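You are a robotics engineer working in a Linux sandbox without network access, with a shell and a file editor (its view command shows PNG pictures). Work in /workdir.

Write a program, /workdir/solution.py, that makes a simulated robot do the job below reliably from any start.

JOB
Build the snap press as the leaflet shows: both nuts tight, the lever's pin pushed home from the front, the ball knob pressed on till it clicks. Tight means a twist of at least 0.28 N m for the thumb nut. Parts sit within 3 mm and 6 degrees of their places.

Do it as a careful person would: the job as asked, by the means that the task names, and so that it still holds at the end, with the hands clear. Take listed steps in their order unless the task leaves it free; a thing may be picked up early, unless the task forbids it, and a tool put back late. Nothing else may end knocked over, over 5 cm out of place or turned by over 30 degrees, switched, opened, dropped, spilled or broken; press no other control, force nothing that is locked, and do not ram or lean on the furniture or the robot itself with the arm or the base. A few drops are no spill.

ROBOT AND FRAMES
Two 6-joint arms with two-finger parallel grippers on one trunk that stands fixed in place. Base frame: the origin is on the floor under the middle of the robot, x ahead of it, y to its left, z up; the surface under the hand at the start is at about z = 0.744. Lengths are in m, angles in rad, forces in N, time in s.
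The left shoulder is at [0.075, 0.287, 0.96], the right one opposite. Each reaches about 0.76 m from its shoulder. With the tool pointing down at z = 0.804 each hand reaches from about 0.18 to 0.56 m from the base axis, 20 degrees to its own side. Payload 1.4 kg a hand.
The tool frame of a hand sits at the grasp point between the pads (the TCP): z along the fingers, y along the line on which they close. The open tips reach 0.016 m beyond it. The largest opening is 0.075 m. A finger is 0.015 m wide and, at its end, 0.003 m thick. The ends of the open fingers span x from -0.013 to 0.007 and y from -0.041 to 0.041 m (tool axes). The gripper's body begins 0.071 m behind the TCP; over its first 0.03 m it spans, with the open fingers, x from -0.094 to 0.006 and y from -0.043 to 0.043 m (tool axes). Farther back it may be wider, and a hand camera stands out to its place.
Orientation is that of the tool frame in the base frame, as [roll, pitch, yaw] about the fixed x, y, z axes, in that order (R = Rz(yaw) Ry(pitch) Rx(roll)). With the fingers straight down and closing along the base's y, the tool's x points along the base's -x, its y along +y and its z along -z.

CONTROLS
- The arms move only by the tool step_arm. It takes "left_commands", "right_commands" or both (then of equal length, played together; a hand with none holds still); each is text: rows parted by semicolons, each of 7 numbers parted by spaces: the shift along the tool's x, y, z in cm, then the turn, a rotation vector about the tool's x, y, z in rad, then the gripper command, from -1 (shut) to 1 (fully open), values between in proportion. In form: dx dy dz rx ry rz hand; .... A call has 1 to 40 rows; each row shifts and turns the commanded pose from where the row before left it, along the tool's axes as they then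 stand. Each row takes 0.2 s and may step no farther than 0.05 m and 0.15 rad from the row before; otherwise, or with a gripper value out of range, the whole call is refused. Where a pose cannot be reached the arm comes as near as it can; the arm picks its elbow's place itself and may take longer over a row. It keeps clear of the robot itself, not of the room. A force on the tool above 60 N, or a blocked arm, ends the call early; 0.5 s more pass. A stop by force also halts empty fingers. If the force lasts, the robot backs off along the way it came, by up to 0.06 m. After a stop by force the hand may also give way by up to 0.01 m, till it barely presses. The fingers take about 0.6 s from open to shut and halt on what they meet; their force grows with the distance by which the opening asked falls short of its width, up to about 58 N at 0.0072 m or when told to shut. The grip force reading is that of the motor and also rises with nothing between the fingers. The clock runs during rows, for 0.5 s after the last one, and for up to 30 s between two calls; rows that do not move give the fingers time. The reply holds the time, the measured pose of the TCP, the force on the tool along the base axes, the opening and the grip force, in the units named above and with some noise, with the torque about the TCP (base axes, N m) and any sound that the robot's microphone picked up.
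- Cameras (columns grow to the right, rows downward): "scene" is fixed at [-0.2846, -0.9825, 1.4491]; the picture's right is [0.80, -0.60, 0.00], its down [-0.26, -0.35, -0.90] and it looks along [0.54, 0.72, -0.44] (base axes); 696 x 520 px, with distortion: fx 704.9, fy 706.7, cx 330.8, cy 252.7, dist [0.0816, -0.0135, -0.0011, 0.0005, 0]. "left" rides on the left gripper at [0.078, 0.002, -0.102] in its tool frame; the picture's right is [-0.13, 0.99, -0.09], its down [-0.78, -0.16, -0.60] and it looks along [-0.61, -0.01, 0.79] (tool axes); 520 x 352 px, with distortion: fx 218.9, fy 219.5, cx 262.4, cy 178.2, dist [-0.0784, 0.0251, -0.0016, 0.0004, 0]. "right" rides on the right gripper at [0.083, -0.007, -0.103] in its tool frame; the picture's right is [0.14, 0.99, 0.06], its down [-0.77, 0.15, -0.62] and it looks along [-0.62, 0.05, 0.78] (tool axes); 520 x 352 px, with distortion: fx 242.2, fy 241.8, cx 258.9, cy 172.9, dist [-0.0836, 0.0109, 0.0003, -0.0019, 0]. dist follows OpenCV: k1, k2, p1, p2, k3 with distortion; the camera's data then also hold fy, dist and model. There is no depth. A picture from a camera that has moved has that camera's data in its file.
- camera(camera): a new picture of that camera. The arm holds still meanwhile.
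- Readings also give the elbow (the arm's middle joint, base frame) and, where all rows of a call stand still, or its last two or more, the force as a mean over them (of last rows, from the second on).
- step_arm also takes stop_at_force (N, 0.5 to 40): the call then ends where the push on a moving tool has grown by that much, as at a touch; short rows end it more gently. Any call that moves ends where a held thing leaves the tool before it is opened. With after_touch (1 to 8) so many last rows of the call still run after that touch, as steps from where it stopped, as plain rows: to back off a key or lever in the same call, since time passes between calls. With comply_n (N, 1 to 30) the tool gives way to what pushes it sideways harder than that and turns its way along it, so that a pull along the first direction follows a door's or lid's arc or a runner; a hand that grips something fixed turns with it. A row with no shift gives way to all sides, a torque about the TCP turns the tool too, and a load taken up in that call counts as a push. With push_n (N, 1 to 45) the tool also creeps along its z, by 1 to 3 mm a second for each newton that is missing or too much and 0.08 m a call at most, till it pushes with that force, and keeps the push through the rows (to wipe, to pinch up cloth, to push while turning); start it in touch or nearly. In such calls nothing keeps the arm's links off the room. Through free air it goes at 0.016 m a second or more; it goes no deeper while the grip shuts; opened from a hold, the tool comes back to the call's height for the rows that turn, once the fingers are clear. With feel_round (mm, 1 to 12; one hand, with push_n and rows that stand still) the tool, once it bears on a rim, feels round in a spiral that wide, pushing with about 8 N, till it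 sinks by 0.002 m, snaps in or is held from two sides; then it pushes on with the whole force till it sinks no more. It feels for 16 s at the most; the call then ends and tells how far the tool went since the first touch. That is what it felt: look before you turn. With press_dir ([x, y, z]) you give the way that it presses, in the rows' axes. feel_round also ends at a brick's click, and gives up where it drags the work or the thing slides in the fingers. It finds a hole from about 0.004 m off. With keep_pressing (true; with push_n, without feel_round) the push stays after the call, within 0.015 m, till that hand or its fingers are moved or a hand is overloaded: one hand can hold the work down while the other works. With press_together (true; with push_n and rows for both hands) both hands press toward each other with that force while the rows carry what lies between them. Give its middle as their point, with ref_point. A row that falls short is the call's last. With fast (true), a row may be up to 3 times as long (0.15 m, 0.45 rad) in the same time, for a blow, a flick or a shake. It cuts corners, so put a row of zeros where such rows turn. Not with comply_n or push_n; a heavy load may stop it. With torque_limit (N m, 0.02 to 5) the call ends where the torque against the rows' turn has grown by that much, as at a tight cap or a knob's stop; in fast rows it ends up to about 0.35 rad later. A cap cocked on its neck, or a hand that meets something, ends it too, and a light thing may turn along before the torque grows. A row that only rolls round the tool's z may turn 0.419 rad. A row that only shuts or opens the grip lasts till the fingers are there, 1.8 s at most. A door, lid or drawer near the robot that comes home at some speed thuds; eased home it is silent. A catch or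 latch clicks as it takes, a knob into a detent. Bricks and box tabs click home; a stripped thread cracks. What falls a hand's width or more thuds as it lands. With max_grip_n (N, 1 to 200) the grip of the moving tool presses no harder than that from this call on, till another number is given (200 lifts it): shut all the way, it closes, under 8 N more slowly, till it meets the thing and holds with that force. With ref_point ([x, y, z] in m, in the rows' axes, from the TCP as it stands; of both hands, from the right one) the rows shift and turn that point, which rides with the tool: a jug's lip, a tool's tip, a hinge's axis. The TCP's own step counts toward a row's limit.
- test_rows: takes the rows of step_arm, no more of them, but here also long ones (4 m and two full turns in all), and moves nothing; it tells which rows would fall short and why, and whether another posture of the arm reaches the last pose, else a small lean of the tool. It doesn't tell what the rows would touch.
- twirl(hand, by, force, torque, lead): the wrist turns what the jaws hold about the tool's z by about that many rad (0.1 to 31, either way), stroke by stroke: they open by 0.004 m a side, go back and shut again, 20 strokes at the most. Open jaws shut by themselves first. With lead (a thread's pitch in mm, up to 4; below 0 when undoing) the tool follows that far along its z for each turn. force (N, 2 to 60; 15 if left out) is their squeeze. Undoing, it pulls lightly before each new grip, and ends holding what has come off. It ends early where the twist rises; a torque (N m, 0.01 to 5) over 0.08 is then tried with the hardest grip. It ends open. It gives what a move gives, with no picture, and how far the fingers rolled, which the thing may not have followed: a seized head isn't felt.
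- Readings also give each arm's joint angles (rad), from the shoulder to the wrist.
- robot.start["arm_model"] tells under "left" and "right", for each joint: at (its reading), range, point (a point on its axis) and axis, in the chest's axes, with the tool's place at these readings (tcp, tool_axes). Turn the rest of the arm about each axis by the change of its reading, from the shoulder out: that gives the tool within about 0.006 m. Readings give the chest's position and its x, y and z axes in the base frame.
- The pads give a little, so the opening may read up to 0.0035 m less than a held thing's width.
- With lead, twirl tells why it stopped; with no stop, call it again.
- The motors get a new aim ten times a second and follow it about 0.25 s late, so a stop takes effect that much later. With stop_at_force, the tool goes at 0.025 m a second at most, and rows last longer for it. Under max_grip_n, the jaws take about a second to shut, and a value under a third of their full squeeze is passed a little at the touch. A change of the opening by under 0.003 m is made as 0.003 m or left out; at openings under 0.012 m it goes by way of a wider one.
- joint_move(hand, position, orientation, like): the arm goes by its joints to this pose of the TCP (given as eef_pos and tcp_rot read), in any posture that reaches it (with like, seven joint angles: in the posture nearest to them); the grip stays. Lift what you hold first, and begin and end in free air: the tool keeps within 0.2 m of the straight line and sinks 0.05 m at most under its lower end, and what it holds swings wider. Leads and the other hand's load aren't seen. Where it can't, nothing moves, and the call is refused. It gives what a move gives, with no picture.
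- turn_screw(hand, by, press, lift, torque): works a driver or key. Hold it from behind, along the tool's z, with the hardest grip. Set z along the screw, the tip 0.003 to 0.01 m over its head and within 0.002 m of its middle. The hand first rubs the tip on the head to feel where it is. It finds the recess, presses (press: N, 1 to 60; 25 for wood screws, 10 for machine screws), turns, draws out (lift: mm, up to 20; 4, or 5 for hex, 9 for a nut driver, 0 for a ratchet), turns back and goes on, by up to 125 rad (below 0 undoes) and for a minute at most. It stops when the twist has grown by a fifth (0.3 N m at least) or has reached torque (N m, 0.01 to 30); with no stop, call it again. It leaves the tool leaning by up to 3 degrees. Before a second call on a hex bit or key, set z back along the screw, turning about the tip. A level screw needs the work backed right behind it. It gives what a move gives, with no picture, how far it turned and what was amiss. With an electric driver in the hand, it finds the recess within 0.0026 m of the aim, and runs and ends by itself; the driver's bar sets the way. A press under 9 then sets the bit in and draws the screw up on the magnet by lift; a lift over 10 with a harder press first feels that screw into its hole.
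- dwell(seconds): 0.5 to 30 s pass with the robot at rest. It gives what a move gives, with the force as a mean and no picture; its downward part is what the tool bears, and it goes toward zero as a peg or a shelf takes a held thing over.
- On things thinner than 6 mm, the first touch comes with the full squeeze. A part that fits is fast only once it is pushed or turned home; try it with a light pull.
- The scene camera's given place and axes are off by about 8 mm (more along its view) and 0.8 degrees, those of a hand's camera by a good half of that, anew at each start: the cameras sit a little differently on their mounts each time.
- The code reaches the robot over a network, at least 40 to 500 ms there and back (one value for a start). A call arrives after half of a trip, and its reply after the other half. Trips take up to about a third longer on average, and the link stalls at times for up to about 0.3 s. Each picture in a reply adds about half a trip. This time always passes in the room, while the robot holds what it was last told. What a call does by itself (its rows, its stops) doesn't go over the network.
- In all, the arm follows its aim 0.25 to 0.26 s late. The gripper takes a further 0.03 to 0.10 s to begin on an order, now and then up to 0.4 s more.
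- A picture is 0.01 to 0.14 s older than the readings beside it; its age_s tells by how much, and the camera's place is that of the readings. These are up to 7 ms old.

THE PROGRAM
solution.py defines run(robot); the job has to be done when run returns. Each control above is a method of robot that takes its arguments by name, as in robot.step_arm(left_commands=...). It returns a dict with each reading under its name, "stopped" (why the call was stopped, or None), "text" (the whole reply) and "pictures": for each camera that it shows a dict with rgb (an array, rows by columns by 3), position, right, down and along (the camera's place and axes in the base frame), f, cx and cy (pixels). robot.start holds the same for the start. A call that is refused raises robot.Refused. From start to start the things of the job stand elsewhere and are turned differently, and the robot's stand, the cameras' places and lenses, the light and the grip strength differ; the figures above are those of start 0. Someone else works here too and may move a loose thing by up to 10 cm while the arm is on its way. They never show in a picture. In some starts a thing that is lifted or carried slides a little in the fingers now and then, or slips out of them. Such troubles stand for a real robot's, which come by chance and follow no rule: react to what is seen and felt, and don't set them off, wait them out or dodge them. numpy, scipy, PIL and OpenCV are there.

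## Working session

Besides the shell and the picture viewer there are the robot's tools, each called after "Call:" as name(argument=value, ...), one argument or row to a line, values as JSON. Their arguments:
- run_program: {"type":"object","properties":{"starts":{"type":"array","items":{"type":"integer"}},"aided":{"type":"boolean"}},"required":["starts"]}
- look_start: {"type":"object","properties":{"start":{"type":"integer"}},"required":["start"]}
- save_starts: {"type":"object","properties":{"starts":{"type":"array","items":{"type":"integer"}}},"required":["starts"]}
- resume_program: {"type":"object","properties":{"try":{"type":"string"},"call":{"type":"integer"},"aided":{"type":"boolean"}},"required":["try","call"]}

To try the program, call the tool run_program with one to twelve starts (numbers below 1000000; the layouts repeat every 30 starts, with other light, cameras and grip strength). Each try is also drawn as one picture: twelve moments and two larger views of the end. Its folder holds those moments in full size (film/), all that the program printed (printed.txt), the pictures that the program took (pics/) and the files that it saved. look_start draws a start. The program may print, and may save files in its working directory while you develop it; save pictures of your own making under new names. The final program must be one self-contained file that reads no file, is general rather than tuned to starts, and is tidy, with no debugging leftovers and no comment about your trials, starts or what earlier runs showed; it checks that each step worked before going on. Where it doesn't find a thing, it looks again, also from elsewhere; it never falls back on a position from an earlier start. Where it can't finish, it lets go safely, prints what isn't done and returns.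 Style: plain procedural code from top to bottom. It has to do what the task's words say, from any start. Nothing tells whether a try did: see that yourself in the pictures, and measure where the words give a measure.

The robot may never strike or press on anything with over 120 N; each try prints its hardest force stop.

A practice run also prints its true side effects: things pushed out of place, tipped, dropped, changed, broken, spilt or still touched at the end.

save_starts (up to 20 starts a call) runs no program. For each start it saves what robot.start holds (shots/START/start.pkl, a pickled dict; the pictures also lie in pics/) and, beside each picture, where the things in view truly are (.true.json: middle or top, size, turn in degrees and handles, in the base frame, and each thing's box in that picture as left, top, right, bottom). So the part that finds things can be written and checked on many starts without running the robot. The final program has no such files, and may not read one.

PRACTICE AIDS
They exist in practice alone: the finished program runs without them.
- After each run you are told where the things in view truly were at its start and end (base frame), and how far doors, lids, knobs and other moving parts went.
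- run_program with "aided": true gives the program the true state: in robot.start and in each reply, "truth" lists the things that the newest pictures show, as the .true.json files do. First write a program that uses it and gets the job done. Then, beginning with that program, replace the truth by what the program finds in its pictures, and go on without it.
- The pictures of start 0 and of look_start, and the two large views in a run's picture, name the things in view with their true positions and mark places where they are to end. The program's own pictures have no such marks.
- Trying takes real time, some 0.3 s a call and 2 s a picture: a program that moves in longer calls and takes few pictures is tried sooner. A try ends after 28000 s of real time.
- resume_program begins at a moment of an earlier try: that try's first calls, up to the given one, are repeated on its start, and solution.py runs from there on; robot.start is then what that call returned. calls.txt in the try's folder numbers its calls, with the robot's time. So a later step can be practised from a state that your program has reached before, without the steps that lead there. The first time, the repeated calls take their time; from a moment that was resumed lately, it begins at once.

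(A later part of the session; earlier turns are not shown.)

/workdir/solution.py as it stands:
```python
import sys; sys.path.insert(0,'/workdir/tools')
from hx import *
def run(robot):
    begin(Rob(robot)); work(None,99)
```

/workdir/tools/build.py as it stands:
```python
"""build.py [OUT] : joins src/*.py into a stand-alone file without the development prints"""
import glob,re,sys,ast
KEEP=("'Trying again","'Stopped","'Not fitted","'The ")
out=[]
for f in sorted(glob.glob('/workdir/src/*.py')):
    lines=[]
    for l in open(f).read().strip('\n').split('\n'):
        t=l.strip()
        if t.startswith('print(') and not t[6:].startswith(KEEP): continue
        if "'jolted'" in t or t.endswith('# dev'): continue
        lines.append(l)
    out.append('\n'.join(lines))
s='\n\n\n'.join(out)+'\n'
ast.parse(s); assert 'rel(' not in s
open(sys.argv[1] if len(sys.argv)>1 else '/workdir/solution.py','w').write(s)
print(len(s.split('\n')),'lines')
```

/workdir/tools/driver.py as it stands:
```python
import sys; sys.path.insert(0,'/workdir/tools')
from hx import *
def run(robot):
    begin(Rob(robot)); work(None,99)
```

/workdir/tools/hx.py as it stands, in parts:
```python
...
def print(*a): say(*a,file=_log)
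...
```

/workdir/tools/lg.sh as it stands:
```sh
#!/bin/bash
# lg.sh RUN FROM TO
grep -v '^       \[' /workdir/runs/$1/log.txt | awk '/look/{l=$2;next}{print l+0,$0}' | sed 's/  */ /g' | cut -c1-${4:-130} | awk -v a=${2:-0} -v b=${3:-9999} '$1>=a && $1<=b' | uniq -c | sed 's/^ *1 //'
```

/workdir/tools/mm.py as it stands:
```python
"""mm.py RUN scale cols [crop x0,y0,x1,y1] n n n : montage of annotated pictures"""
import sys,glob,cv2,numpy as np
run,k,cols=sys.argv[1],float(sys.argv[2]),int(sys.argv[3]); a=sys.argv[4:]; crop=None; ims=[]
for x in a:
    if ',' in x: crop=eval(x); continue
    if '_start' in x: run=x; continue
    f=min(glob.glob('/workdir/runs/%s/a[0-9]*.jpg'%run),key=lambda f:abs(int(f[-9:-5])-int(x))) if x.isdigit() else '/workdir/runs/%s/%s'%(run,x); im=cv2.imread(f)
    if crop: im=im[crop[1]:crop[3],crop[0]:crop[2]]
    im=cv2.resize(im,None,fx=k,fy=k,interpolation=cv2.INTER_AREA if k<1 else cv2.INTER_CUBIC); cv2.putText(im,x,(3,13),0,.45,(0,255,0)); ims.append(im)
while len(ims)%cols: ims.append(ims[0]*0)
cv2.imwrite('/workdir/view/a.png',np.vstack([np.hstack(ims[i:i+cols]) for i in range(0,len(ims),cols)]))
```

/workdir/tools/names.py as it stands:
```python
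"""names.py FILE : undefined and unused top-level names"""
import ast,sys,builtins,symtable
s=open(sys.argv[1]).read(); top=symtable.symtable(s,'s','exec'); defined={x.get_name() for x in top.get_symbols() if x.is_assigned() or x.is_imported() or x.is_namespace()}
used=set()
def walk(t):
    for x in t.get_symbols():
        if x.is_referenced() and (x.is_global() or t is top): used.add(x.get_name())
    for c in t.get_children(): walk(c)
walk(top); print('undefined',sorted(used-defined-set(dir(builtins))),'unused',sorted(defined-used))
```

```bash
cd /workdir; bash tools/lg.sh 056_start141 812 900 150 | head -40; grep -n -B14 -A3 'slipped out' runs/056_start141/log.txt | awk -F'[-:]' '$1>1' | tail -22 | cut -c1-170
```

```text
816 confirm pin [0.58] [-0.2 -0.1 -0.3 -1.2 -1.9 -0. ]
816 confirm lever [0.7 0.57] [ 0.1 0.2 0.2 -0.8 -3. 0.2]
816 DONE lever [ 0.1 0.2 0.2 -0.8 -3. 0.2]
816 DONE pin [-0.2 -0.1 -0.3 -1.2 -1.9 -0. ]
816 CHECKPOINT 816 11 knob t=1714
816 pick knob left 1.0 skew 0
825 grip knob left w 32.0 31.0 s 0.964 [-3.9 2.4 -1.6]
831 carry knob 0.3 0.0
831 [832] stopped in row 29 (left hand): the held thing left the tool; the commanded pose is now the measured one heard: thud | stopped in row 29 (lef
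831 Trying again: the knob slipped out
831 [833] heard: thud
837 find_near knob [0. 0. 0.08 0. 0.09 0.01] [0.413 0.059 0.756] [0.546 0.537 0.643]
837 confirm knob [0.42 0.46] [ -19.8 118.4 -37.9 -78.4 81.8 -131. ]
839 confirm knob [0.23] [ -20.6 118. -37.4 -77.9 81.9 -130.7]
841 find_near knob [0. 0. 0. 0. 0. 0.01] [0.265 0.167 0.742] [-0.094 -0.492 0.865]
843 find_near knob [0. 0. 0. 0. 0. 0.01] [0.261 0.141 0.73 ] [0.081 0.06 0.995]
853 find_near knob [0. 0. 0.04 0. 0.04 0.03] [0.233 0.33 0.755] [ 0.498 -0.29 0.817]
865 find_near knob [0. 0. 0. 0. 0. 0.] [ 0.472 -0.559 0.734] [0. 0. 1.]
870 find_near knob [0. 0. 0.05 0.08 0. 0.03] [0.413 0.068 0.756] [0.772 0.064 0.632]
870 confirm knob [0.54 0.37] [ -19.2 121. -38.2 -45.9 103.1 -103.5]
872 confirm knob [0.37] [ -19.2 121. -38.2 -45.9 103.1 -103.5]
874 find_near knob [0. 0. 0. 0. 0. 0.01] [0.344 0.117 0.76 ] [-0.438 -0.58 0.687]
876 find_near knob [0. 0. 0. 0. 0. 0.02] [0.256 0.136 0.742] [-0.414 0.516 0.75 ]
886 find_near knob [0. 0. 0. 0. 0. 0.03] [0.468 0.266 0.731] [0.419 0.467 0.779]
897 find_near knob [0. 0.04 0. 0. 0. 0. ] [ 0.431 -0.646 0.734] [0. 0. 1.]
897 Trying again: the knob is not to be seen
559-   look 816 r he64 nu52 nu66 gu61 le69 di78!
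560-confirm pin [0.58] [-0.2 -0.1 -0.3 -1.2 -1.9 -0. ]
561-confirm lever [0.7  0.57] [ 0.1  0.2  0.2 -0.8 -3.   0.2]
562-DONE lever [ 0.1  0.2  0.2 -0.8 -3.   0.2]
563-DONE pin [-0.2 -0.1 -0.3 -1.2 -1.9 -0. ]
564-CHECKPOINT 816 11 knob t=1714
565-pick knob left 1.0 skew 0
566-   look 819 l pe77 ra78 kn77!
567-   look 821 l pe75 ra82 kn65
568-   look 825 l pe76 ra83 kn53
569-grip knob left w 32.0 31.0 s 0.964 [-3.9  2.4 -1.6]
570-   look 831 l 
571-carry knob 0.3 0.0
572-   [832] stopped in row 29 (left hand): the held thing left the tool; the commanded pose is now the measured one heard: thud | stopped in row 29 (left hand): the held
573:Trying again: the knob slipped out
574-   [833]  heard: thud
575-   look 835 l ba72 sp67
576-   look 837 l ba70 he66 sp75 sp69 nu68 lo67 ra44 gu69 le83 di70
```

```bash
cd /workdir; python - <<E
import glob,re,collections
tot=0;runs=0;withs=0
for d in sorted(glob.glob('runs/03[7-8]_*')+glob.glob('runs/04[01359]_*')+glob.glob('runs/05[01256]_*')):
    try: L=open(d+'/log.txt').read()
    except: continue
    if 'restored' in L: continue
    runs+=1
    s=re.findall(r'the ([\w ]+) slipped out',L); rows=re.findall(r'stopped in row (\d+) \(\w+ hand\): the held thing left the tool; [^|]*\|',L)
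    if s: withs+=1; print(d[5:].replace('_start',' '),s,rows,'BUILT' if 'BUILT' in L else re.findall('STOPPED (.*)',L))
print(runs,withs)
E
```

```text
037 31 ['die table', 'ram', 'head'] ['22', '22'] BUILT
038 35 ['lever'] [] ['the pin cannot be fitted']
038 53 ['fence', 'fence'] [] ['the fence cannot be fitted']
038 55 ['spring 2'] ['13'] BUILT
040 35 ['fence', 'fence', 'guide bar'] [] BUILT
040 40 ['fence'] [] ['the fence cannot be fitted']
040 50 ['head'] [] BUILT
041 40 ['head'] ['5'] BUILT
041 56 ['pin'] [] BUILT
041 58 ['lever'] [] BUILT
041 66 ['fence', 'pin', 'pin'] ['6', '3'] BUILT
043 68 ['head', 'lever', 'lever'] ['5'] BUILT
043 73 ['guide bar'] ['16'] ['the guide bar cannot be fitted']
043 75 ['die table', 'spring 2'] ['6'] ['the pin cannot be fitted']
045 109 ['fence'] ['17'] BUILT
045 77 ['die table', 'knob'] [] BUILT
045 80 ['die table'] ['23'] BUILT
045 98 ['die table'] [] BUILT
050 89 ['lever'] ['7', '7'] ['the pin cannot be fitted']
050 92 ['fence', 'fence'] [] ['the fence cannot be fitted']
050 94 ['fence', 'lever', 'knob'] ['4'] BUILT
051 102 ['fence'] ['18'] BUILT
051 117 ['fence'] [] ['the nut 1 cannot be fitted']
051 123 ['spring 1'] [] BUILT
051 126 ['lever'] [] BUILT
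052 111 ['knob'] ['4'] BUILT
052 113 ['die table'] [] BUILT
052 120 ['pin', 'lever', 'lever', 'lever'] ['19', '19', '8'] ['the pin cannot be fitted']
052 128 ['ram'] [] BUILT
052 139 ['fence', 'fence'] [] BUILT
055 116 ['die table', 'spring 1', 'lever'] [] BUILT
055 158 ['head', 'spring 2', 'guide bar'] ['4'] BUILT
056 131 ['spring 2', 'spring 2'] ['19', '19'] BUILT
056 136 ['die table'] ['8'] BUILT
056 141 ['knob'] ['29'] ['the knob cannot be fitted']
056 142 ['fence'] [] BUILT
056 153 ['die table'] ['17'] BUILT
126 37
```

```bash
cd /workdir; cp tools/driver.py solution.py; python tools/build.py /tmp/sol.py; python tools/names.py /tmp/sol.py; diff <(cat /tmp/src_055/*.py) <(cat src/*.py) | grep -c '^[<>]'; grep -n 'gumbel\|winding_ways\|firm' src/*.py | cut -c1-150
```

```text
2369 lines
undefined [] unused ['run', 'set_in']
55
src/g_clear.py:108:def winding_ways(hand, ends, needed):
src/g_clear.py:139:    return min(itertools.islice(winding_ways(hand, ends, needed), 20), key=lambda stops: lack_and_cost(hand, stops, ends, needed)[1
src/h_grasps.py:227:    for best in np.argsort(costs - np.clip(0.3 * (things[name]['rests'] - 2), 0, 1) * RANDOM.gumbel(size=len(costs))):
src/i_looking.py:145:        confirm(name, left)
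src/i_looking.py:148:        confirm(name, right)
src/i_looking.py:214:def confirm(name, shots, least=0.44):
src/i_looking.py:221:    print('confirm', name, np.round(shares, 2), rel(name).round(1))
src/i_looking.py:234:    return confirm(name, shots, 0.3 if expected and kind_of(name) in FAINT else 0.42)
src/i_looking.py:248:    if name in present() and confirm(name, shots) and look_at(name, thing_beads(name, frame_of(name))[0], 0.16, shots, 0.8):
src/i_looking.py:249:        confirm(name, shots[-1:])
src/j_handling.py:50:            things[name]['lost'] = loose and (missing or not confirm(name, shots))
src/j_handling.py:172:    confirm(name, shots)
src/l_nuts.py:38:    arm, size, snug, firm = arms[hand], things[name]['size'] * MM, False, 0
src/l_nuts.py:59:            firm += snug and twist > 1.5 * TIGHT
src/l_nuts.py:60:            if twist > 2 * TIGHT or firm == 4:
src/l_nuts.py:62:        if snug and (twist > 2 * TIGHT or firm == 4):
```

Call:
run_program(
  starts=[149,162,152,156,160,163,165,169,170,171,179,180],
)

```text
start 149: the program ran to its end; ended at 1885 s after 1070 calls; force stops 0; side effects: none; picture: runs/057_start149/film.png
truly, at the start (base frame, m): die table middle [0.521, 0.469, 0.738], turned -48.0 degrees; edge fence middle [0.553, -0.111, 0.744], turned -136.0 degrees; lower die middle [0.427, -0.002, 0.765], turned 38.0 degrees; return spring middle [0.355, -0.019, 0.778], turned -89.0 degrees; return spring middle [0.357, -0.127, 0.778], turned -89.0 degrees; guide bar middle [0.258, 0.473, 0.755], turned 109.0 degrees; ram middle [0.465, -0.108, 0.783], turned 141.0 degrees; press head middle [0.45, 0.547, 0.767], turned -39.0 degrees; press lever middle [0.315, 0.503, 0.757], turned -97.0 degrees; pivot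 pin middle [0.446, -0.055, 0.759], turned 132.0 degrees; thumb nut middle [0.356, -0.073, 0.76], turned -154.0 degrees; thumb nut middle [0.357, -0.182, 0.76], turned 47.0 degrees; ball knob middle [0.263, 0.042, 0.746], turned 84.0 degrees; peg board middle [0.356, -0.1, 0.745], turned -89.0 degrees; pin rack middle [0.446, -0.055, 0.748], turned -70.0 degrees; leaflet middle [0.583, 0.185, 0.872], turned -85.0 degrees
truly, at the end (base frame, m): die table middle [0.372, 0.167, 0.755], turned 95.0 degrees; edge fence middle [0.409, 0.17, 0.761], turned -85.0 degrees; lower die middle [0.372, 0.167, 0.761], turned 10.0 degrees; return spring middle [0.378, 0.099, 0.772], turned 76.0 degrees; return spring middle [0.367, 0.234, 0.772], turned 111.0 degrees; guide bar middle [0.373, 0.166, 0.802], turned -85.0 degrees; ram middle [0.372, 0.166, 0.826], turned 151.0 degrees; press head middle [0.372, 0.166, 0.86], turned -85.0 degrees; press lever middle [0.368, 0.215, 0.875], turned 95.0 degrees; pivot pin middle [0.369, 0.143, 0.878], turned -85.0 degrees; thumb nut middle [0.366, 0.234, 0.851], turned 70.0 degrees; thumb nut middle [0.378, 0.099, 0.851], turned -55.0 degrees; ball knob middle [0.361, 0.291, 0.872], turned -179.0 degrees; tension disc middle [0.324, -0.364, 0.759], turned -59.0 degrees; felt washer middle [0.38, -0.331, 0.759], turned -59.0 degrees; cone spring middle [0.356, -0.416, 0.765], turned -59.0 degrees
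BUILT
2086

start 162: the program ran to its end; ended at 3403 s after 1177 calls; force stops 0; side effects: press table on the floor; picture: runs/057_start162/film.png
truly, at the start (base frame, m): edge fence middle [0.586, -0.219, 0.759], turned -148.0 degrees; lower die middle [0.497, -0.048, 0.78], turned -62.0 degrees; return spring middle [0.401, -0.078, 0.794], turned -90.0 degrees; return spring middle [0.4, -0.19, 0.794], turned -90.0 degrees; guide bar middle [0.331, 0.452, 0.77], turned -97.0 degrees; ram middle [0.474, -0.162, 0.799], turned 53.0 degrees; press head middle [0.549, 0.481, 0.76], turned 152.0 degrees; press lever middle [0.408, 0.446, 0.773], turned -117.0 degrees; pivot pin middle [0.486, -0.105, 0.775], turned -31.0 degrees; thumb nut middle [0.4, -0.134, 0.776], turned 123.0 degrees; thumb nut middle [0.4, -0.245, 0.776], turned 137.0 degrees; ball knob middle [0.315, -0.092, 0.761], turned -79.0 degrees; cone spring middle [0.378, -0.403, 0.776], turned -126.0 degrees; tension nut middle [0.424, -0.436, 0.774], turned -126.0 degrees; tension disc middle [0.409, -0.36, 0.77], turned -126.0 degrees; peg board middle [0.417, -0.398, 0.759], turned -126.0 degrees
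truly, at the end (base frame, m): die table middle [0.616, 0.247, 0.012], turned -175.0 degrees; edge fence middle [0.586, -0.219, 0.759], turned -148.0 degrees; lower die middle [0.497, -0.048, 0.78], turned -62.0 degrees; return spring middle [0.401, -0.078, 0.794], turned -90.0 degrees; return spring middle [0.4, -0.19, 0.794], turned -90.0 degrees; guide bar middle [0.331, 0.452, 0.77], turned -97.0 degrees; ram middle [0.474, -0.162, 0.799], turned 53.0 degrees; press head middle [0.322, 0.115, 0.774], turned 60.0 degrees; press lever middle [0.408, 0.446, 0.773], turned -117.0 degrees; pivot pin middle [0.486, -0.105, 0.775], turned -31.0 degrees; thumb nut middle [0.4, -0.134, 0.776], turned 123.0 degrees; thumb nut middle [0.4, -0.245, 0.776], turned 137.0 degrees; ball knob middle [0.315, -0.092, 0.761], turned -79.0 degrees; cone spring middle [0.378, -0.403, 0.776], turned -126.0 degrees; tension disc middle [0.409, -0.36, 0.77], turned -126.0 degrees; tension nut middle [0.424, -0.436, 0.774], turned -126.0 degrees
the die table cannot be fitted
2741

start 152: the program ran to its end; ended at 1393 s after 867 calls; force stops 0; side effects: none; picture: runs/057_start152/film.png
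truly, at the start (base frame, m): die table middle [0.451, 0.172, 0.752], turned -159.0 degrees; edge fence middle [0.556, -0.412, 0.759], turned -179.0 degrees; lower die middle [0.55, -0.139, 0.78], turned -171.0 degrees; return spring middle [0.434, -0.124, 0.794], turned -70.0 degrees; return spring middle [0.472, -0.229, 0.794], turned -70.0 degrees; guide bar middle [0.388, 0.337, 0.769], turned -89.0 degrees; ram middle [0.583, -0.25, 0.799], turned -10.0 degrees; press head middle [0.614, 0.387, 0.774], turned -74.0 degrees; press lever middle [0.46, 0.355, 0.772], turned -89.0 degrees; pivot pin middle [0.567, -0.195, 0.775], turned -4.0 degrees; thumb nut middle [0.453, -0.176, 0.776], turned 80.0 degrees; thumb nut middle [0.491, -0.281, 0.776], turned 68.0 degrees; ball knob middle [0.381, -0.209, 0.761], turned -163.0 degrees; peg board middle [0.462, -0.202, 0.76], turned -70.0 degrees; pin rack middle [0.567, -0.195, 0.763], turned -74.0 degrees; parts board middle [0.468, 0.339, 0.754], turned -89.0 degrees
truly, at the end (base frame, m): die table middle [0.508, 0.039, 0.77], turned 90.0 degrees; edge fence middle [0.547, 0.039, 0.777], turned 89.0 degrees; lower die middle [0.509, 0.04, 0.776], turned 173.0 degrees; return spring middle [0.508, -0.03, 0.788], turned -34.0 degrees; return spring middle [0.509, 0.109, 0.788], turned -27.0 degrees; guide bar middle [0.508, 0.039, 0.819], turned 90.0 degrees; ram middle [0.508, 0.039, 0.843], turned 11.0 degrees; press head middle [0.508, 0.039, 0.878], turned -91.0 degrees; press lever middle [0.509, 0.089, 0.894], turned 97.0 degrees; pivot pin middle [0.502, 0.015, 0.896], turned 90.0 degrees; thumb nut middle [0.508, 0.11, 0.869], turned -63.0 degrees; thumb nut middle [0.508, -0.03, 0.869], turned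 -35.0 degrees; ball knob middle [0.509, 0.168, 0.891], turned 1.0 degrees; parts board middle [0.468, 0.339, 0.754], turned -89.0 degrees; peg board middle [0.462, -0.202, 0.76], turned -70.0 degrees; tension disc middle [0.508, -0.478, 0.77], turned -117.0 degrees
BUILT
1514

start 156: the program ran to its end; ended at 1495 s after 890 calls; force stops 0; side effects: none; picture: runs/057_start156/film.png
truly, at the start (base frame, m): die table middle [0.628, 0.377, 0.741], turned -50.0 degrees; edge fence middle [0.319, -0.407, 0.747], turned -144.0 degrees; lower die middle [0.464, -0.142, 0.769], turned 92.0 degrees; return spring middle [0.382, -0.143, 0.783], turned -91.0 degrees; return spring middle [0.38, -0.254, 0.783], turned -91.0 degrees; guide bar middle [0.377, 0.321, 0.757], turned 102.0 degrees; ram middle [0.458, -0.257, 0.788], turned 65.0 degrees; press head middle [0.333, 0.116, 0.773], turned -56.0 degrees; press lever middle [0.443, 0.374, 0.76], turned -82.0 degrees; pivot pin middle [0.461, -0.199, 0.763], turned -118.0 degrees; thumb nut middle [0.381, -0.199, 0.764], turned -54.0 degrees; thumb nut middle [0.379, -0.31, 0.764], turned 119.0 degrees; ball knob middle [0.306, -0.145, 0.749], turned 178.0 degrees; tension disc middle [0.352, -0.479, 0.762], turned -97.0 degrees; cone spring middle [0.345, -0.538, 0.768], turned -97.0 degrees; felt washer middle [0.415, -0.487, 0.762], turned -97.0 degrees
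truly, at the end (base frame, m): die table middle [0.428, 0.043, 0.759], turned 88.0 degrees; edge fence middle [0.468, 0.04, 0.765], turned -92.0 degrees; lower die middle [0.429, 0.042, 0.765], turned 81.0 degrees; return spring middle [0.426, -0.028, 0.777], turned -138.0 degrees; return spring middle [0.432, 0.111, 0.777], turned -56.0 degrees; guide bar middle [0.429, 0.042, 0.807], turned 88.0 degrees; ram middle [0.429, 0.042, 0.831], turned 105.0 degrees; press head middle [0.428, 0.041, 0.866], turned -92.0 degrees; press lever middle [0.431, 0.091, 0.882], turned 87.0 degrees; pivot pin middle [0.422, 0.018, 0.884], turned 87.0 degrees; thumb nut middle [0.432, 0.111, 0.857], turned -137.0 degrees; thumb nut middle [0.426, -0.027, 0.857], turned 68.0 degrees; ball knob middle [0.435, 0.169, 0.879], turned -1.0 degrees; tension disc middle [0.352, -0.479, 0.762], turned -97.0 degrees; peg board middle [0.381, -0.227, 0.748], turned -91.0 degrees; felt washer middle [0.415, -0.487, 0.762], turned -97.0 degrees
BUILT
1612

start 160: the program ran to its end; ended at 1775 s after 947 calls; force stops 0; side effects: none; picture: runs/057_start160/film.png
truly, at the start (base frame, m): die table middle [0.712, 0.332, 0.746], turned 93.0 degrees; edge fence middle [0.365, -0.336, 0.752], turned 91.0 degrees; lower die middle [0.565, -0.145, 0.773], turned 119.0 degrees; return spring middle [0.469, -0.201, 0.786], turned -92.0 degrees; return spring middle [0.465, -0.306, 0.786], turned -92.0 degrees; guide bar middle [0.413, 0.243, 0.763], turned 75.0 degrees; ram middle [0.571, -0.253, 0.79], turned -134.0 degrees; press head middle [0.568, 0.198, 0.785], turned 80.0 degrees; press lever middle [0.512, 0.271, 0.766], turned -98.0 degrees; pivot pin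 middle [0.568, -0.199, 0.767], turned 107.0 degrees; thumb nut middle [0.467, -0.254, 0.768], turned 153.0 degrees; thumb nut middle [0.463, -0.358, 0.768], turned 17.0 degrees; ball knob middle [0.385, -0.23, 0.754], turned -131.0 degrees; cone spring middle [0.444, -0.535, 0.771], turned -98.0 degrees; tension disc middle [0.451, -0.481, 0.765], turned -98.0 degrees; peg board middle [0.476, -0.512, 0.754], turned -98.0 degrees
truly, at the end (base frame, m): die table middle [0.523, 0.004, 0.763], turned 87.0 degrees; lower die middle [0.524, 0.004, 0.769], turned 92.0 degrees; return spring middle [0.527, 0.07, 0.78], turned -65.0 degrees; return spring middle [0.52, -0.061, 0.78], turned -125.0 degrees; guide bar middle [0.523, 0.004, 0.809], turned 87.0 degrees; ram middle [0.524, 0.004, 0.831], turned -109.0 degrees; press head middle [0.524, 0.003, 0.864], turned -93.0 degrees; press lever middle [0.527, 0.05, 0.879], turned 87.0 degrees; pivot pin middle [0.518, -0.019, 0.881], turned -93.0 degrees; thumb nut middle [0.527, 0.069, 0.856], turned -155.0 degrees; thumb nut middle [0.52, -0.061, 0.856], turned 116.0 degrees; ball knob middle [0.531, 0.124, 0.876], turned -3.0 degrees; peg board middle [0.466, -0.28, 0.753], turned -92.0 degrees; tension disc middle [0.451, -0.481, 0.765], turned -98.0 degrees; parts board middle [0.508, 0.253, 0.749], turned -98.0 degrees; cone spring middle [0.444, -0.535, 0.771], turned -98.0 degrees
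BUILT
1661

start 163: the program ran to its end; ended at 1351 s after 838 calls; force stops 0; side effects: none; picture: runs/057_start163/film.png
truly, at the start (base frame, m): die table middle [0.671, 0.377, 0.749], turned -109.0 degrees; edge fence middle [0.682, -0.312, 0.755], turned 104.0 degrees; lower die middle [0.497, -0.109, 0.776], turned -121.0 degrees; return spring middle [0.401, -0.155, 0.79], turned -90.0 degrees; return spring middle [0.4, -0.265, 0.79], turned -90.0 degrees; guide bar middle [0.339, 0.322, 0.766], turned 89.0 degrees; ram middle [0.51, -0.222, 0.795], turned -66.0 degrees; press head middle [0.584, 0.415, 0.778], turned 129.0 degrees; press lever middle [0.415, 0.337, 0.768], turned -91.0 degrees; pivot pin middle [0.503, -0.165, 0.771], turned -68.0 degrees; thumb nut middle [0.4, -0.21, 0.772], turned -33.0 degrees; thumb nut middle [0.399, -0.32, 0.772], turned 164.0 degrees; ball knob middle [0.324, -0.152, 0.757], turned -98.0 degrees; peg board middle [0.4, -0.237, 0.756], turned -90.0 degrees; pin rack middle [0.503, -0.165, 0.759], turned -83.0 degrees; tension disc middle [0.38, -0.426, 0.769], turned -141.0 degrees
truly, at the end (base frame, m): die table middle [0.463, 0.084, 0.766], turned 87.0 degrees; edge fence middle [0.502, 0.081, 0.773], turned -94.0 degrees; lower die middle [0.464, 0.083, 0.772], turned -127.0 degrees; return spring middle [0.46, 0.015, 0.784], turned 104.0 degrees; return spring middle [0.468, 0.152, 0.784], turned -64.0 degrees; guide bar middle [0.464, 0.083, 0.814], turned -93.0 degrees; ram middle [0.464, 0.084, 0.838], turned -37.0 degrees; press head middle [0.464, 0.084, 0.872], turned -93.0 degrees; press lever middle [0.466, 0.133, 0.888], turned 90.0 degrees; pivot pin middle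 [0.457, 0.061, 0.89], turned 88.0 degrees; thumb nut middle [0.468, 0.152, 0.864], turned -3.0 degrees; thumb nut middle [0.46, 0.015, 0.864], turned -132.0 degrees; ball knob middle [0.469, 0.211, 0.885], turned -4.0 degrees; tension disc middle [0.38, -0.426, 0.769], turned -141.0 degrees; cone spring middle [0.334, -0.464, 0.776], turned -141.0 degrees; parts board middle [0.428, 0.32, 0.751], turned -91.0 degrees
BUILT
1368

start 165: the program ran to its end; ended at 1546 s after 849 calls; force stops 0; side effects: none; picture: runs/057_start165/film.png
truly, at the start (base frame, m): die table middle [0.5, 0.255, 0.749], turned 3.0 degrees; edge fence middle [0.667, -0.208, 0.756], turned -164.0 degrees; lower die middle [0.511, -0.106, 0.777], turned -175.0 degrees; return spring middle [0.408, -0.04, 0.791], turned -85.0 degrees; return spring middle [0.418, -0.151, 0.791], turned -85.0 degrees; guide bar middle [0.33, 0.402, 0.765], turned 92.0 degrees; ram middle [0.5, -0.221, 0.796], turned 141.0 degrees; press head middle [0.395, 0.239, 0.78], turned -163.0 degrees; press lever middle [0.413, 0.46, 0.768], turned -73.0 degrees; pivot pin middle [0.506, -0.163, 0.772], turned 27.0 degrees; thumb nut middle [0.413, -0.095, 0.773], turned -151.0 degrees; thumb nut middle [0.422, -0.206, 0.773], turned -84.0 degrees; ball knob middle [0.34, -0.07, 0.758], turned 161.0 degrees; tension disc middle [0.392, -0.381, 0.771], turned -42.0 degrees; cone spring middle [0.437, -0.421, 0.777], turned -42.0 degrees; felt washer middle [0.435, -0.333, 0.771], turned -42.0 degrees
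truly, at the end (base frame, m): die table middle [0.449, 0.12, 0.767], turned -89.0 degrees; edge fence middle [0.488, 0.12, 0.774], turned -89.0 degrees; lower die middle [0.449, 0.119, 0.773], turned 165.0 degrees; return spring middle [0.45, 0.05, 0.785], turned -78.0 degrees; return spring middle [0.448, 0.188, 0.785], turned 162.0 degrees; guide bar middle [0.448, 0.119, 0.816], turned -89.0 degrees; ram middle [0.449, 0.119, 0.84], turned 169.0 degrees; press head middle [0.449, 0.12, 0.875], turned -89.0 degrees; press lever middle [0.447, 0.17, 0.89], turned 89.0 degrees; pivot pin middle [0.443, 0.096, 0.893], turned -89.0 degrees; thumb nut middle [0.448, 0.189, 0.866], turned 52.0 degrees; thumb nut middle [0.45, 0.05, 0.866], turned 176.0 degrees; ball knob middle [0.445, 0.249, 0.887], turned 8.0 degrees; tension disc middle [0.392, -0.381, 0.771], turned -42.0 degrees; felt washer middle [0.435, -0.333, 0.771], turned -42.0 degrees; cone spring middle [0.437, -0.421, 0.777], turned -42.0 degrees
BUILT
1601

start 169: the program ran to its end; ended at 1636 s after 949 calls; force stops 0; side effects: none; picture: runs/057_start169/film.png
truly, at the start (base frame, m): die table middle [0.548, 0.378, 0.744], turned 134.0 degrees; edge fence middle [0.571, -0.246, 0.751], turned 23.0 degrees; lower die middle [0.444, -0.184, 0.771], turned -29.0 degrees; return spring middle [0.369, -0.136, 0.784], turned -92.0 degrees; return spring middle [0.365, -0.243, 0.784], turned -92.0 degrees; guide bar middle [0.27, 0.263, 0.762], turned 80.0 degrees; ram middle [0.464, -0.292, 0.789], turned 166.0 degrees; press head middle [0.513, 0.403, 0.779], turned -72.0 degrees; press lever middle [0.34, 0.3, 0.765], turned -92.0 degrees; pivot pin middle [0.454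, -0.238, 0.766], turned 40.0 degrees; thumb nut middle [0.367, -0.189, 0.767], turned -147.0 degrees; thumb nut middle [0.363, -0.296, 0.767], turned 72.0 degrees; ball knob middle [0.286, -0.218, 0.752], turned -109.0 degrees; cone spring middle [0.339, -0.515, 0.77], turned -106.0 degrees; tension disc middle [0.355, -0.46, 0.764], turned -106.0 degrees; tension nut middle [0.398, -0.532, 0.768], turned -106.0 degrees
truly, at the end (base frame, m): die table middle [0.385, 0.044, 0.761], turned 92.0 degrees; edge fence middle [0.421, 0.045, 0.768], turned 91.0 degrees; lower die middle [0.385, 0.044, 0.767], turned -24.0 degrees; return spring middle [0.387, -0.022, 0.779], turned 55.0 degrees; return spring middle [0.384, 0.11, 0.779], turned -45.0 degrees; guide bar middle [0.385, 0.044, 0.808], turned 91.0 degrees; ram middle [0.385, 0.044, 0.831], turned -150.0 degrees; press head middle [0.385, 0.044, 0.864], turned -89.0 degrees; press lever middle [0.384, 0.092, 0.879], turned 94.0 degrees; pivot pin middle [0.38, 0.021, 0.882], turned -88.0 degrees; thumb nut middle [0.383, 0.111, 0.856], turned -161.0 degrees; thumb nut middle [0.386, -0.022, 0.856], turned 70.0 degrees; ball knob middle [0.383, 0.166, 0.876], turned 0.0 degrees; parts board middle [0.339, 0.267, 0.747], turned -92.0 degrees; tension disc middle [0.361, -0.469, 0.764], turned -26.0 degrees; peg board middle [0.369, -0.219, 0.751], turned -94.0 degrees
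BUILT
1710

start 170: the program ran to its end; ended at 1490 s after 842 calls; force stops 0; side effects: none; picture: runs/057_start170/film.png
truly, at the start (base frame, m): die table middle [0.61, 0.469, 0.751], turned -66.0 degrees; edge fence middle [0.638, -0.217, 0.757], turned 143.0 degrees; lower die middle [0.444, -0.095, 0.778], turned -164.0 degrees; return spring middle [0.336, -0.063, 0.791], turned -75.0 degrees; return spring middle [0.365, -0.167, 0.791], turned -75.0 degrees; guide bar middle [0.294, 0.325, 0.767], turned 79.0 degrees; ram middle [0.484, -0.199, 0.796], turned -177.0 degrees; press head middle [0.457, 0.459, 0.776], turned -143.0 degrees; press lever middle [0.364, 0.37, 0.77], turned -91.0 degrees; pivot pin middle [0.464, -0.147, 0.772], turned 138.0 degrees; thumb nut middle [0.351, -0.115, 0.773], turned 118.0 degrees; thumb nut middle [0.379, -0.219, 0.773], turned -11.0 degrees; ball knob middle [0.407, 0.009, 0.759], turned -67.0 degrees; cone spring middle [0.353, -0.374, 0.777], turned -79.0 degrees; tension disc middle [0.343, -0.317, 0.771], turned -79.0 degrees; tension nut middle [0.415, -0.363, 0.775], turned -79.0 degrees
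truly, at the end (base frame, m): die table middle [0.393, 0.144, 0.768], turned 93.0 degrees; edge fence middle [0.431, 0.145, 0.774], turned -87.0 degrees; return spring middle [0.397, 0.076, 0.785], turned -50.0 degrees; return spring middle [0.391, 0.21, 0.785], turned -72.0 degrees; guide bar middle [0.394, 0.143, 0.815], turned -88.0 degrees; ram middle [0.393, 0.143, 0.838], turned -129.0 degrees; press head middle [0.393, 0.144, 0.872], turned -88.0 degrees; press lever middle [0.392, 0.192, 0.887], turned 91.0 degrees; pivot pin middle [0.389, 0.12, 0.89], turned -88.0 degrees; thumb nut middle [0.391, 0.211, 0.864], turned -55.0 degrees; thumb nut middle [0.396, 0.076, 0.864], turned -90.0 degrees; ball knob middle [0.39, 0.268, 0.884], turned 5.0 degrees; cone spring middle [0.353, -0.374, 0.777], turned -79.0 degrees; tension disc middle [0.343, -0.317, 0.771], turned -79.0 degrees; tension nut middle [0.415, -0.363, 0.775], turned -79.0 degrees; felt washer middle [0.404, -0.306, 0.771], turned -79.0 degrees
BUILT
1531

start 171: the program ran to its end; ended at 1691 s after 936 calls; force stops 0; side effects: press pegs tipped; picture: runs/057_start171/film.png
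truly, at the start (base frame, m): die table middle [0.58, 0.331, 0.738], turned 31.0 degrees; edge fence middle [0.615, -0.331, 0.745], turned -136.0 degrees; lower die middle [0.451, -0.264, 0.766], turned 5.0 degrees; return spring middle [0.373, -0.158, 0.779], turned -92.0 degrees; return spring middle [0.37, -0.267, 0.779], turned -92.0 degrees; guide bar middle [0.343, 0.257, 0.755], turned 115.0 degrees; ram middle [0.478, -0.373, 0.784], turned -7.0 degrees; press head middle [0.465, 0.349, 0.777], turned -70.0 degrees; press lever middle [0.415, 0.303, 0.755], turned 104.0 degrees; pivot pin middle [0.465, -0.318, 0.76], turned 175.0 degrees; thumb nut middle [0.371, -0.213, 0.761], turned 74.0 degrees; thumb nut middle [0.368, -0.321, 0.761], turned 104.0 degrees; ball knob middle [0.302, -0.316, 0.747], turned 87.0 degrees; peg board middle [0.37, -0.24, 0.746], turned -92.0 degrees; pin rack middle [0.465, -0.318, 0.749], turned -76.0 degrees; parts board middle [0.409, 0.292, 0.74], turned -76.0 degrees
truly, at the end (base frame, m): die table middle [0.431, -0.01, 0.756], turned -91.0 degrees; edge fence middle [0.469, -0.012, 0.762], turned -91.0 degrees; lower die middle [0.431, -0.01, 0.762], turned 67.0 degrees; return spring middle [0.433, 0.058, 0.773], turned -77.0 degrees; return spring middle [0.43, -0.078, 0.773], turned -137.0 degrees; guide bar middle [0.432, -0.01, 0.803], turned 89.0 degrees; ram middle [0.432, -0.01, 0.827], turned 39.0 degrees; press head middle [0.431, -0.01, 0.861], turned -92.0 degrees; press lever middle [0.433, 0.039, 0.876], turned 92.0 degrees; pivot pin middle [0.425, -0.033, 0.879], turned -92.0 degrees; thumb nut middle [0.433, 0.057, 0.852], turned -151.0 degrees; thumb nut middle [0.43, -0.078, 0.852], turned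 -83.0 degrees; ball knob middle [0.436, 0.115, 0.873], turned 176.0 degrees; parts board middle [0.409, 0.293, 0.74], turned -76.0 degrees; pin rack middle [0.465, -0.318, 0.749], turned -76.0 degrees; tension disc middle [0.411, -0.541, 0.756], turned -116.0 degrees
BUILT
1704

start 179: the program ran to its end; ended at 1577 s after 957 calls; force stops 0; side effects: none; picture: runs/057_start179/film.png
truly, at the start (base frame, m): die table middle [0.52, 0.471, 0.738], turned -48.0 degrees; edge fence middle [0.553, -0.111, 0.744], turned -136.0 degrees; lower die middle [0.427, -0.002, 0.765], turned 38.0 degrees; return spring middle [0.355, -0.019, 0.778], turned -89.0 degrees; return spring middle [0.357, -0.127, 0.778], turned -89.0 degrees; guide bar middle [0.258, 0.473, 0.755], turned 109.0 degrees; ram middle [0.465, -0.108, 0.783], turned 141.0 degrees; press head middle [0.449, 0.547, 0.767], turned -39.0 degrees; press lever middle [0.315, 0.503, 0.757], turned -97.0 degrees; pivot pin middle [0.446, -0.055, 0.759], turned 132.0 degrees; thumb nut middle [0.356, -0.073, 0.76], turned -154.0 degrees; thumb nut middle [0.357, -0.182, 0.76], turned 47.0 degrees; ball knob middle [0.263, 0.042, 0.746], turned 84.0 degrees; cone spring middle [0.356, -0.416, 0.765], turned -59.0 degrees; tension disc middle [0.324, -0.364, 0.759], turned -59.0 degrees; tension nut middle [0.411, -0.382, 0.763], turned -59.0 degrees
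truly, at the end (base frame, m): die table middle [0.373, 0.167, 0.755], turned 95.0 degrees; edge fence middle [0.409, 0.169, 0.761], turned -85.0 degrees; lower die middle [0.372, 0.167, 0.761], turned 0.0 degrees; return spring middle [0.378, 0.099, 0.772], turned 71.0 degrees; return spring middle [0.366, 0.234, 0.772], turned -95.0 degrees; guide bar middle [0.372, 0.167, 0.802], turned -85.0 degrees; ram middle [0.373, 0.167, 0.826], turned 163.0 degrees; press head middle [0.372, 0.167, 0.86], turned -85.0 degrees; press lever middle [0.368, 0.215, 0.875], turned 98.0 degrees; pivot pin middle [0.368, 0.143, 0.878], turned -86.0 degrees; thumb nut middle [0.366, 0.234, 0.851], turned 62.0 degrees; thumb nut middle [0.378, 0.099, 0.851], turned -56.0 degrees; ball knob middle [0.362, 0.291, 0.872], turned -179.0 degrees; tension disc middle [0.324, -0.364, 0.759], turned -59.0 degrees; felt washer middle [0.38, -0.331, 0.759], turned -59.0 degrees; cone spring middle [0.356, -0.416, 0.765], turned -59.0 degrees
BUILT
1756

start 180: the program ran to its end; ended at 1834 s after 1018 calls; force stops 0; side effects: none; picture: runs/057_start180/film.png
truly, at the start (base frame, m): die table middle [0.597, 0.305, 0.751], turned -5.0 degrees; edge fence middle [0.438, -0.405, 0.757], turned 146.0 degrees; lower die middle [0.462, -0.139, 0.778], turned -177.0 degrees; return spring middle [0.35, -0.187, 0.791], turned -85.0 degrees; return spring middle [0.359, -0.294, 0.791], turned -85.0 degrees; guide bar middle [0.271, 0.33, 0.768], turned 93.0 degrees; ram middle [0.437, -0.247, 0.796], turned -131.0 degrees; press head middle [0.526, 0.375, 0.758], turned 99.0 degrees; press lever middle [0.356, 0.339, 0.771], turned 48.0 degrees; pivot pin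 middle [0.45, -0.193, 0.772], turned -35.0 degrees; thumb nut middle [0.355, -0.24, 0.773], turned -68.0 degrees; thumb nut middle [0.364, -0.347, 0.773], turned -134.0 degrees; ball knob middle [0.293, -0.218, 0.759], turned -75.0 degrees; peg board middle [0.357, -0.267, 0.758], turned -85.0 degrees; pin rack middle [0.45, -0.193, 0.761], turned -103.0 degrees; leaflet middle [0.605, 0.029, 0.871], turned -89.0 degrees
truly, at the end (base frame, m): die table middle [0.385, 0.015, 0.768], turned -88.0 degrees; edge fence middle [0.422, 0.015, 0.774], turned -88.0 degrees; lower die middle [0.385, 0.015, 0.774], turned -178.0 degrees; return spring middle [0.384, 0.082, 0.785], turned -40.0 degrees; return spring middle [0.388, -0.052, 0.785], turned -95.0 degrees; guide bar middle [0.385, 0.014, 0.815], turned -88.0 degrees; ram middle [0.385, 0.014, 0.838], turned -84.0 degrees; press head middle [0.385, 0.014, 0.871], turned -88.0 degrees; press lever middle [0.384, 0.062, 0.887], turned -90.0 degrees; pivot pin middle [0.38, -0.009, 0.889], turned -88.0 degrees; thumb nut middle [0.383, 0.081, 0.863], turned -81.0 degrees; thumb nut middle [0.387, -0.052, 0.863], turned -94.0 degrees; ball knob middle [0.382, 0.137, 0.884], turned -2.0 degrees; peg board middle [0.357, -0.267, 0.758], turned -85.0 degrees; parts board middle [0.366, 0.322, 0.753], turned -85.0 degrees; tension disc middle [0.336, -0.486, 0.77], turned -73.0 degrees
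BUILT
1870
```

```bash
cd /workdir; bash tools/lg.sh 057_start162 0 130 110 | head -24; echo; bash tools/lg.sh 057_start171 0 9999 110 | grep -E 'pick|grip|Trying|heard|stopped|aside' | cut -c1-80 | tail -32
```

```text
20 confirm head [0.63 0.62 0.57 0.48 0.47] [ 97.4 343.8 -90.5 -89. -52.8 -90.5]
20 confirm guide bar [0.86 0.92] [-106.8 341.1 -48.6 -0.8 0. 173. ]
20 confirm lever [0.49 0.52] [ 15.4 -85.5 -42.2 -67.6 70.3 -69.5]
20 confirm die table [0.73 0.73 0.63 0.65] [238.2 278.5 -16.6 0.3 0.2 114. ]
20 confirm fence [0.72 0.72 0.71 0.68] [ 106.2 -330.6 -18.1 0.9 -0. -58.3]
20 confirm knob [0.78 0.8 0.79 0.76] [-163.4 26.2 458.2 78.1 55.2 -56.2]
20 CHECKPOINT 20 0 die table t=27
20 pick die table left 7.2 skew 20
29 grip die table left w 51.5 51.0 s 0.991 [-1. -1.5 -1.1]
33 carry die table inf 0.13
33 aside die table 4.7
33 [34] stopped in row 5 (left hand): the held thing left the tool; the commanded pose is now the measured one
33 Trying again: the die table slipped out
39 find_near die table [0.5 0.49 0.44 0.44 0.45 0.43] [0.68 0.426 0.738] [-0.03 -0.028 0.999]
39 confirm die table [0.82 0.78] [248.1 313.9 -19.9 -0.9 0.3 97.2]
41 confirm die table [0.7] [247.6 314. -20. -0.5 0.1 97.1]
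45 find_near die table [0.44 0.43 0.39 0.39 0.36 0.39] [0.681 0.426 0.739] [-0.008 -0.012 1. ]
45 confirm die table [0.74 0.76] [247.8 314.1 -19.3 -0.3 -0.2 97.2]
47 confirm die table [0.76] [247.1 314.3 -18.2 -0.1 -0. 97.2]
47 pick die table left 5.1 skew 0
51 Trying again: the die table is not where it was
56 find_near die table [0.34 0.34 0.3 0.29 0.3 0.07] [0.671 0.51 0.74 ] [ 0.039 -0.009 0.999]
56 confirm die table [0.78] [240.3 396.8 -19.4 0.3 -1.2 97.5]
58 confirm die table [0.77] [239.8 397.8 -19.3 0.2 -0.5 97.8]

88 pick lower die right 0.4 skew 0
97 grip lower die right w 21.2 20.3 s 0.964 [ 0.6 -0.6 0. ]
127 pick fence right 1.5 skew 0
136 grip fence right w 15.4 14.8 s 0.964 [ 0.5 -0.9 2.1]
142 aside fence 3.1
150 pick fence right 1.0 skew 0
158 grip fence right w 15.4 14.8 s 0.964 [-1.2 -1.6 -0.8]
189 pick spring 1 right 0.8 skew 0
198 grip spring 1 right w 19.7 19.7 s 0.964 [-1. 0.5 -1.1]
229 pick spring 2 right 0.4 skew 0
238 grip spring 2 right w 19.7 18.8 s 0.964 [-0.1 0.1 1.3]
275 pick guide bar left 0.5 skew 0
284 grip guide bar left w 28.9 28.7 s 0.964 [0. 0.9 1. ]
331 pick ram right 0.1 skew 0
340 grip ram right w 11.6 10.7 s 0.964 [ 1.9 -0.4 1.5]
370 pick head left 0.6 skew 0
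379 grip head left w 23.1 22.9 s 0.964 [-1.7 -0. -0.3]
427 pick nut 1 right 0.2 skew 0
436 grip nut 1 right w 27.0 26.1 s 0.964 [-0.9 -0.2 0.5]
542 pick nut 2 right 0.2 skew 0
551 grip nut 2 right w 27.0 25.5 s 0.964 [ 0.3 -0.2 0.1]
713 pick lever left 0.6 skew 0
722 grip lever left w 9.6 9.3 s 0.964 [-1.4 0.4 0.1]
748 pick pin right 1.1 skew 0
756 grip pin right w 16.9 17.4 s 0.964 [1.6 0.3 1.7]
760 [761] stopped in row 34 (right hand): the held thing left the tool; the comm
760 Trying again: the pin slipped out
796 pick pin right 1.2 skew 0
804 grip pin right w 16.9 15.9 s 0.964 [ 0.7 -0. 1.1]
865 pick knob left 1.0 skew 0
874 grip knob left w 32.0 31.3 s 0.964 [ 0.7 1.4 -2.3]
903 [920] heard: snap
```

View /workdir/runs/057_start171/film.png

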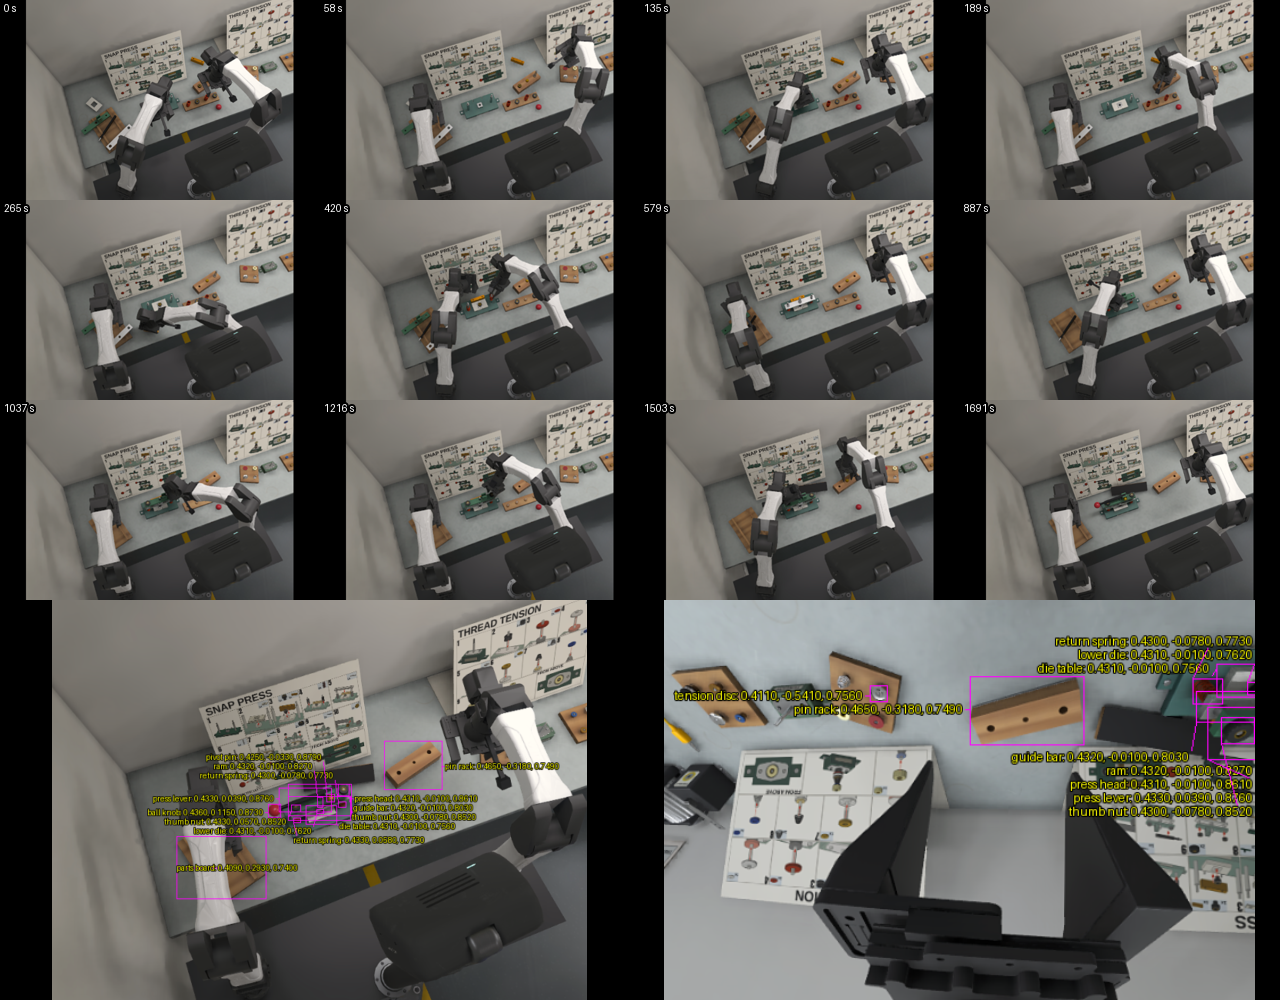

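```bash
cd /workdir; awk '/CHECKPOINT.*nut 2/{f=1} f' runs/057_start171/log.txt | head -22 | cut -c1-150; python tools/mm.py 057_start171 0.42 3 547 551 555 557 558 559 2>&1 | tail -1
```

```text
CHECKPOINT 542 9 nut 2 t=939
pick nut 2 right 0.2 skew 0
   look 545 r ba63 sp58 pe66 ra72 nu43 pi16 gu48
   look 547 r ba67 pe68 ra68 nu48 pi11 kn67
   look 551 r pe66 ra66 nu37 pi9 kn64
grip nut 2 right w 27.0 25.5 s 0.964 [ 0.3 -0.2  0.1]
   look 555 r ba68
carry nut 2 0.1 0.01
   look 558 r ba55 he46 sp70 gu64 di54 fe70
   look 559 l ba53 he69 gu75
       [ 0.   0.  17.9] None [ 1.3 -0.  18.6] [ 0.3 -0.3 -0.1] [ 0.4 -0.5 -0.2]
       [ 1.3 -0.  17.9] [0. 0. 0.] [ 1.5 -0.8 16.4] [ 4.7  0.  -0.1] [ 1.6  2.3 -0.2]
       [-0.  -3.  15.9] None [-0.1 -3.2 14.4] [ 4.7  0.1 -0.1] [ 1.6  0.3 -0.1]
   look 563 r ba62 he50 sp72 gu56 di51 fe74
   look 564 l ba54 he72 gu75
       [-0.  -3.  13.9] None [-0.  -3.4 12.9] [ 4.7 -0.2 -0.1] [0.9 1.  0.5]
       [-0.  -3.   8.9] [ 0.   0.  -2.5] [-1.1 -3.3 10.2] [ 4.8  0.3 -0.1] [-1.1 -0.8  4.8]
       [ 0.5 -2.   8.9] [ 0.    0.45 -2.5 ] [-0.6 -3.  11.5] [4.8 0.2 0. ] [-1.  -1.2  2. ]
       [ 0.9 -1.   8.9] [ 0.   0.9 -2.5] [ 0.7 -0.7  9.9] [ 5.2  0.2 -0. ] [-2.4 -2.5  1.7]
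       [ 0.5 -0.   8.9] [ 0.    1.35 -2.5 ] [ 0.8 -0.6 10.3] [5.2 0.1 0. ] [-0.3 -1.2  3.1]
       [0.1 1.  8.9] [ 0.   1.8 -2.5] [ 0.9 -0.5 10.1] [ 4.9  0.  -0.2] [-0.5 -2.8  4.5]
       [-0.3  2.   8.9] [ 0.    2.25 -2.5 ] [ 0.6 -0.6 10.3] [ 5.   0.  -0.2] [ 0.  -2.9  5.3]
```

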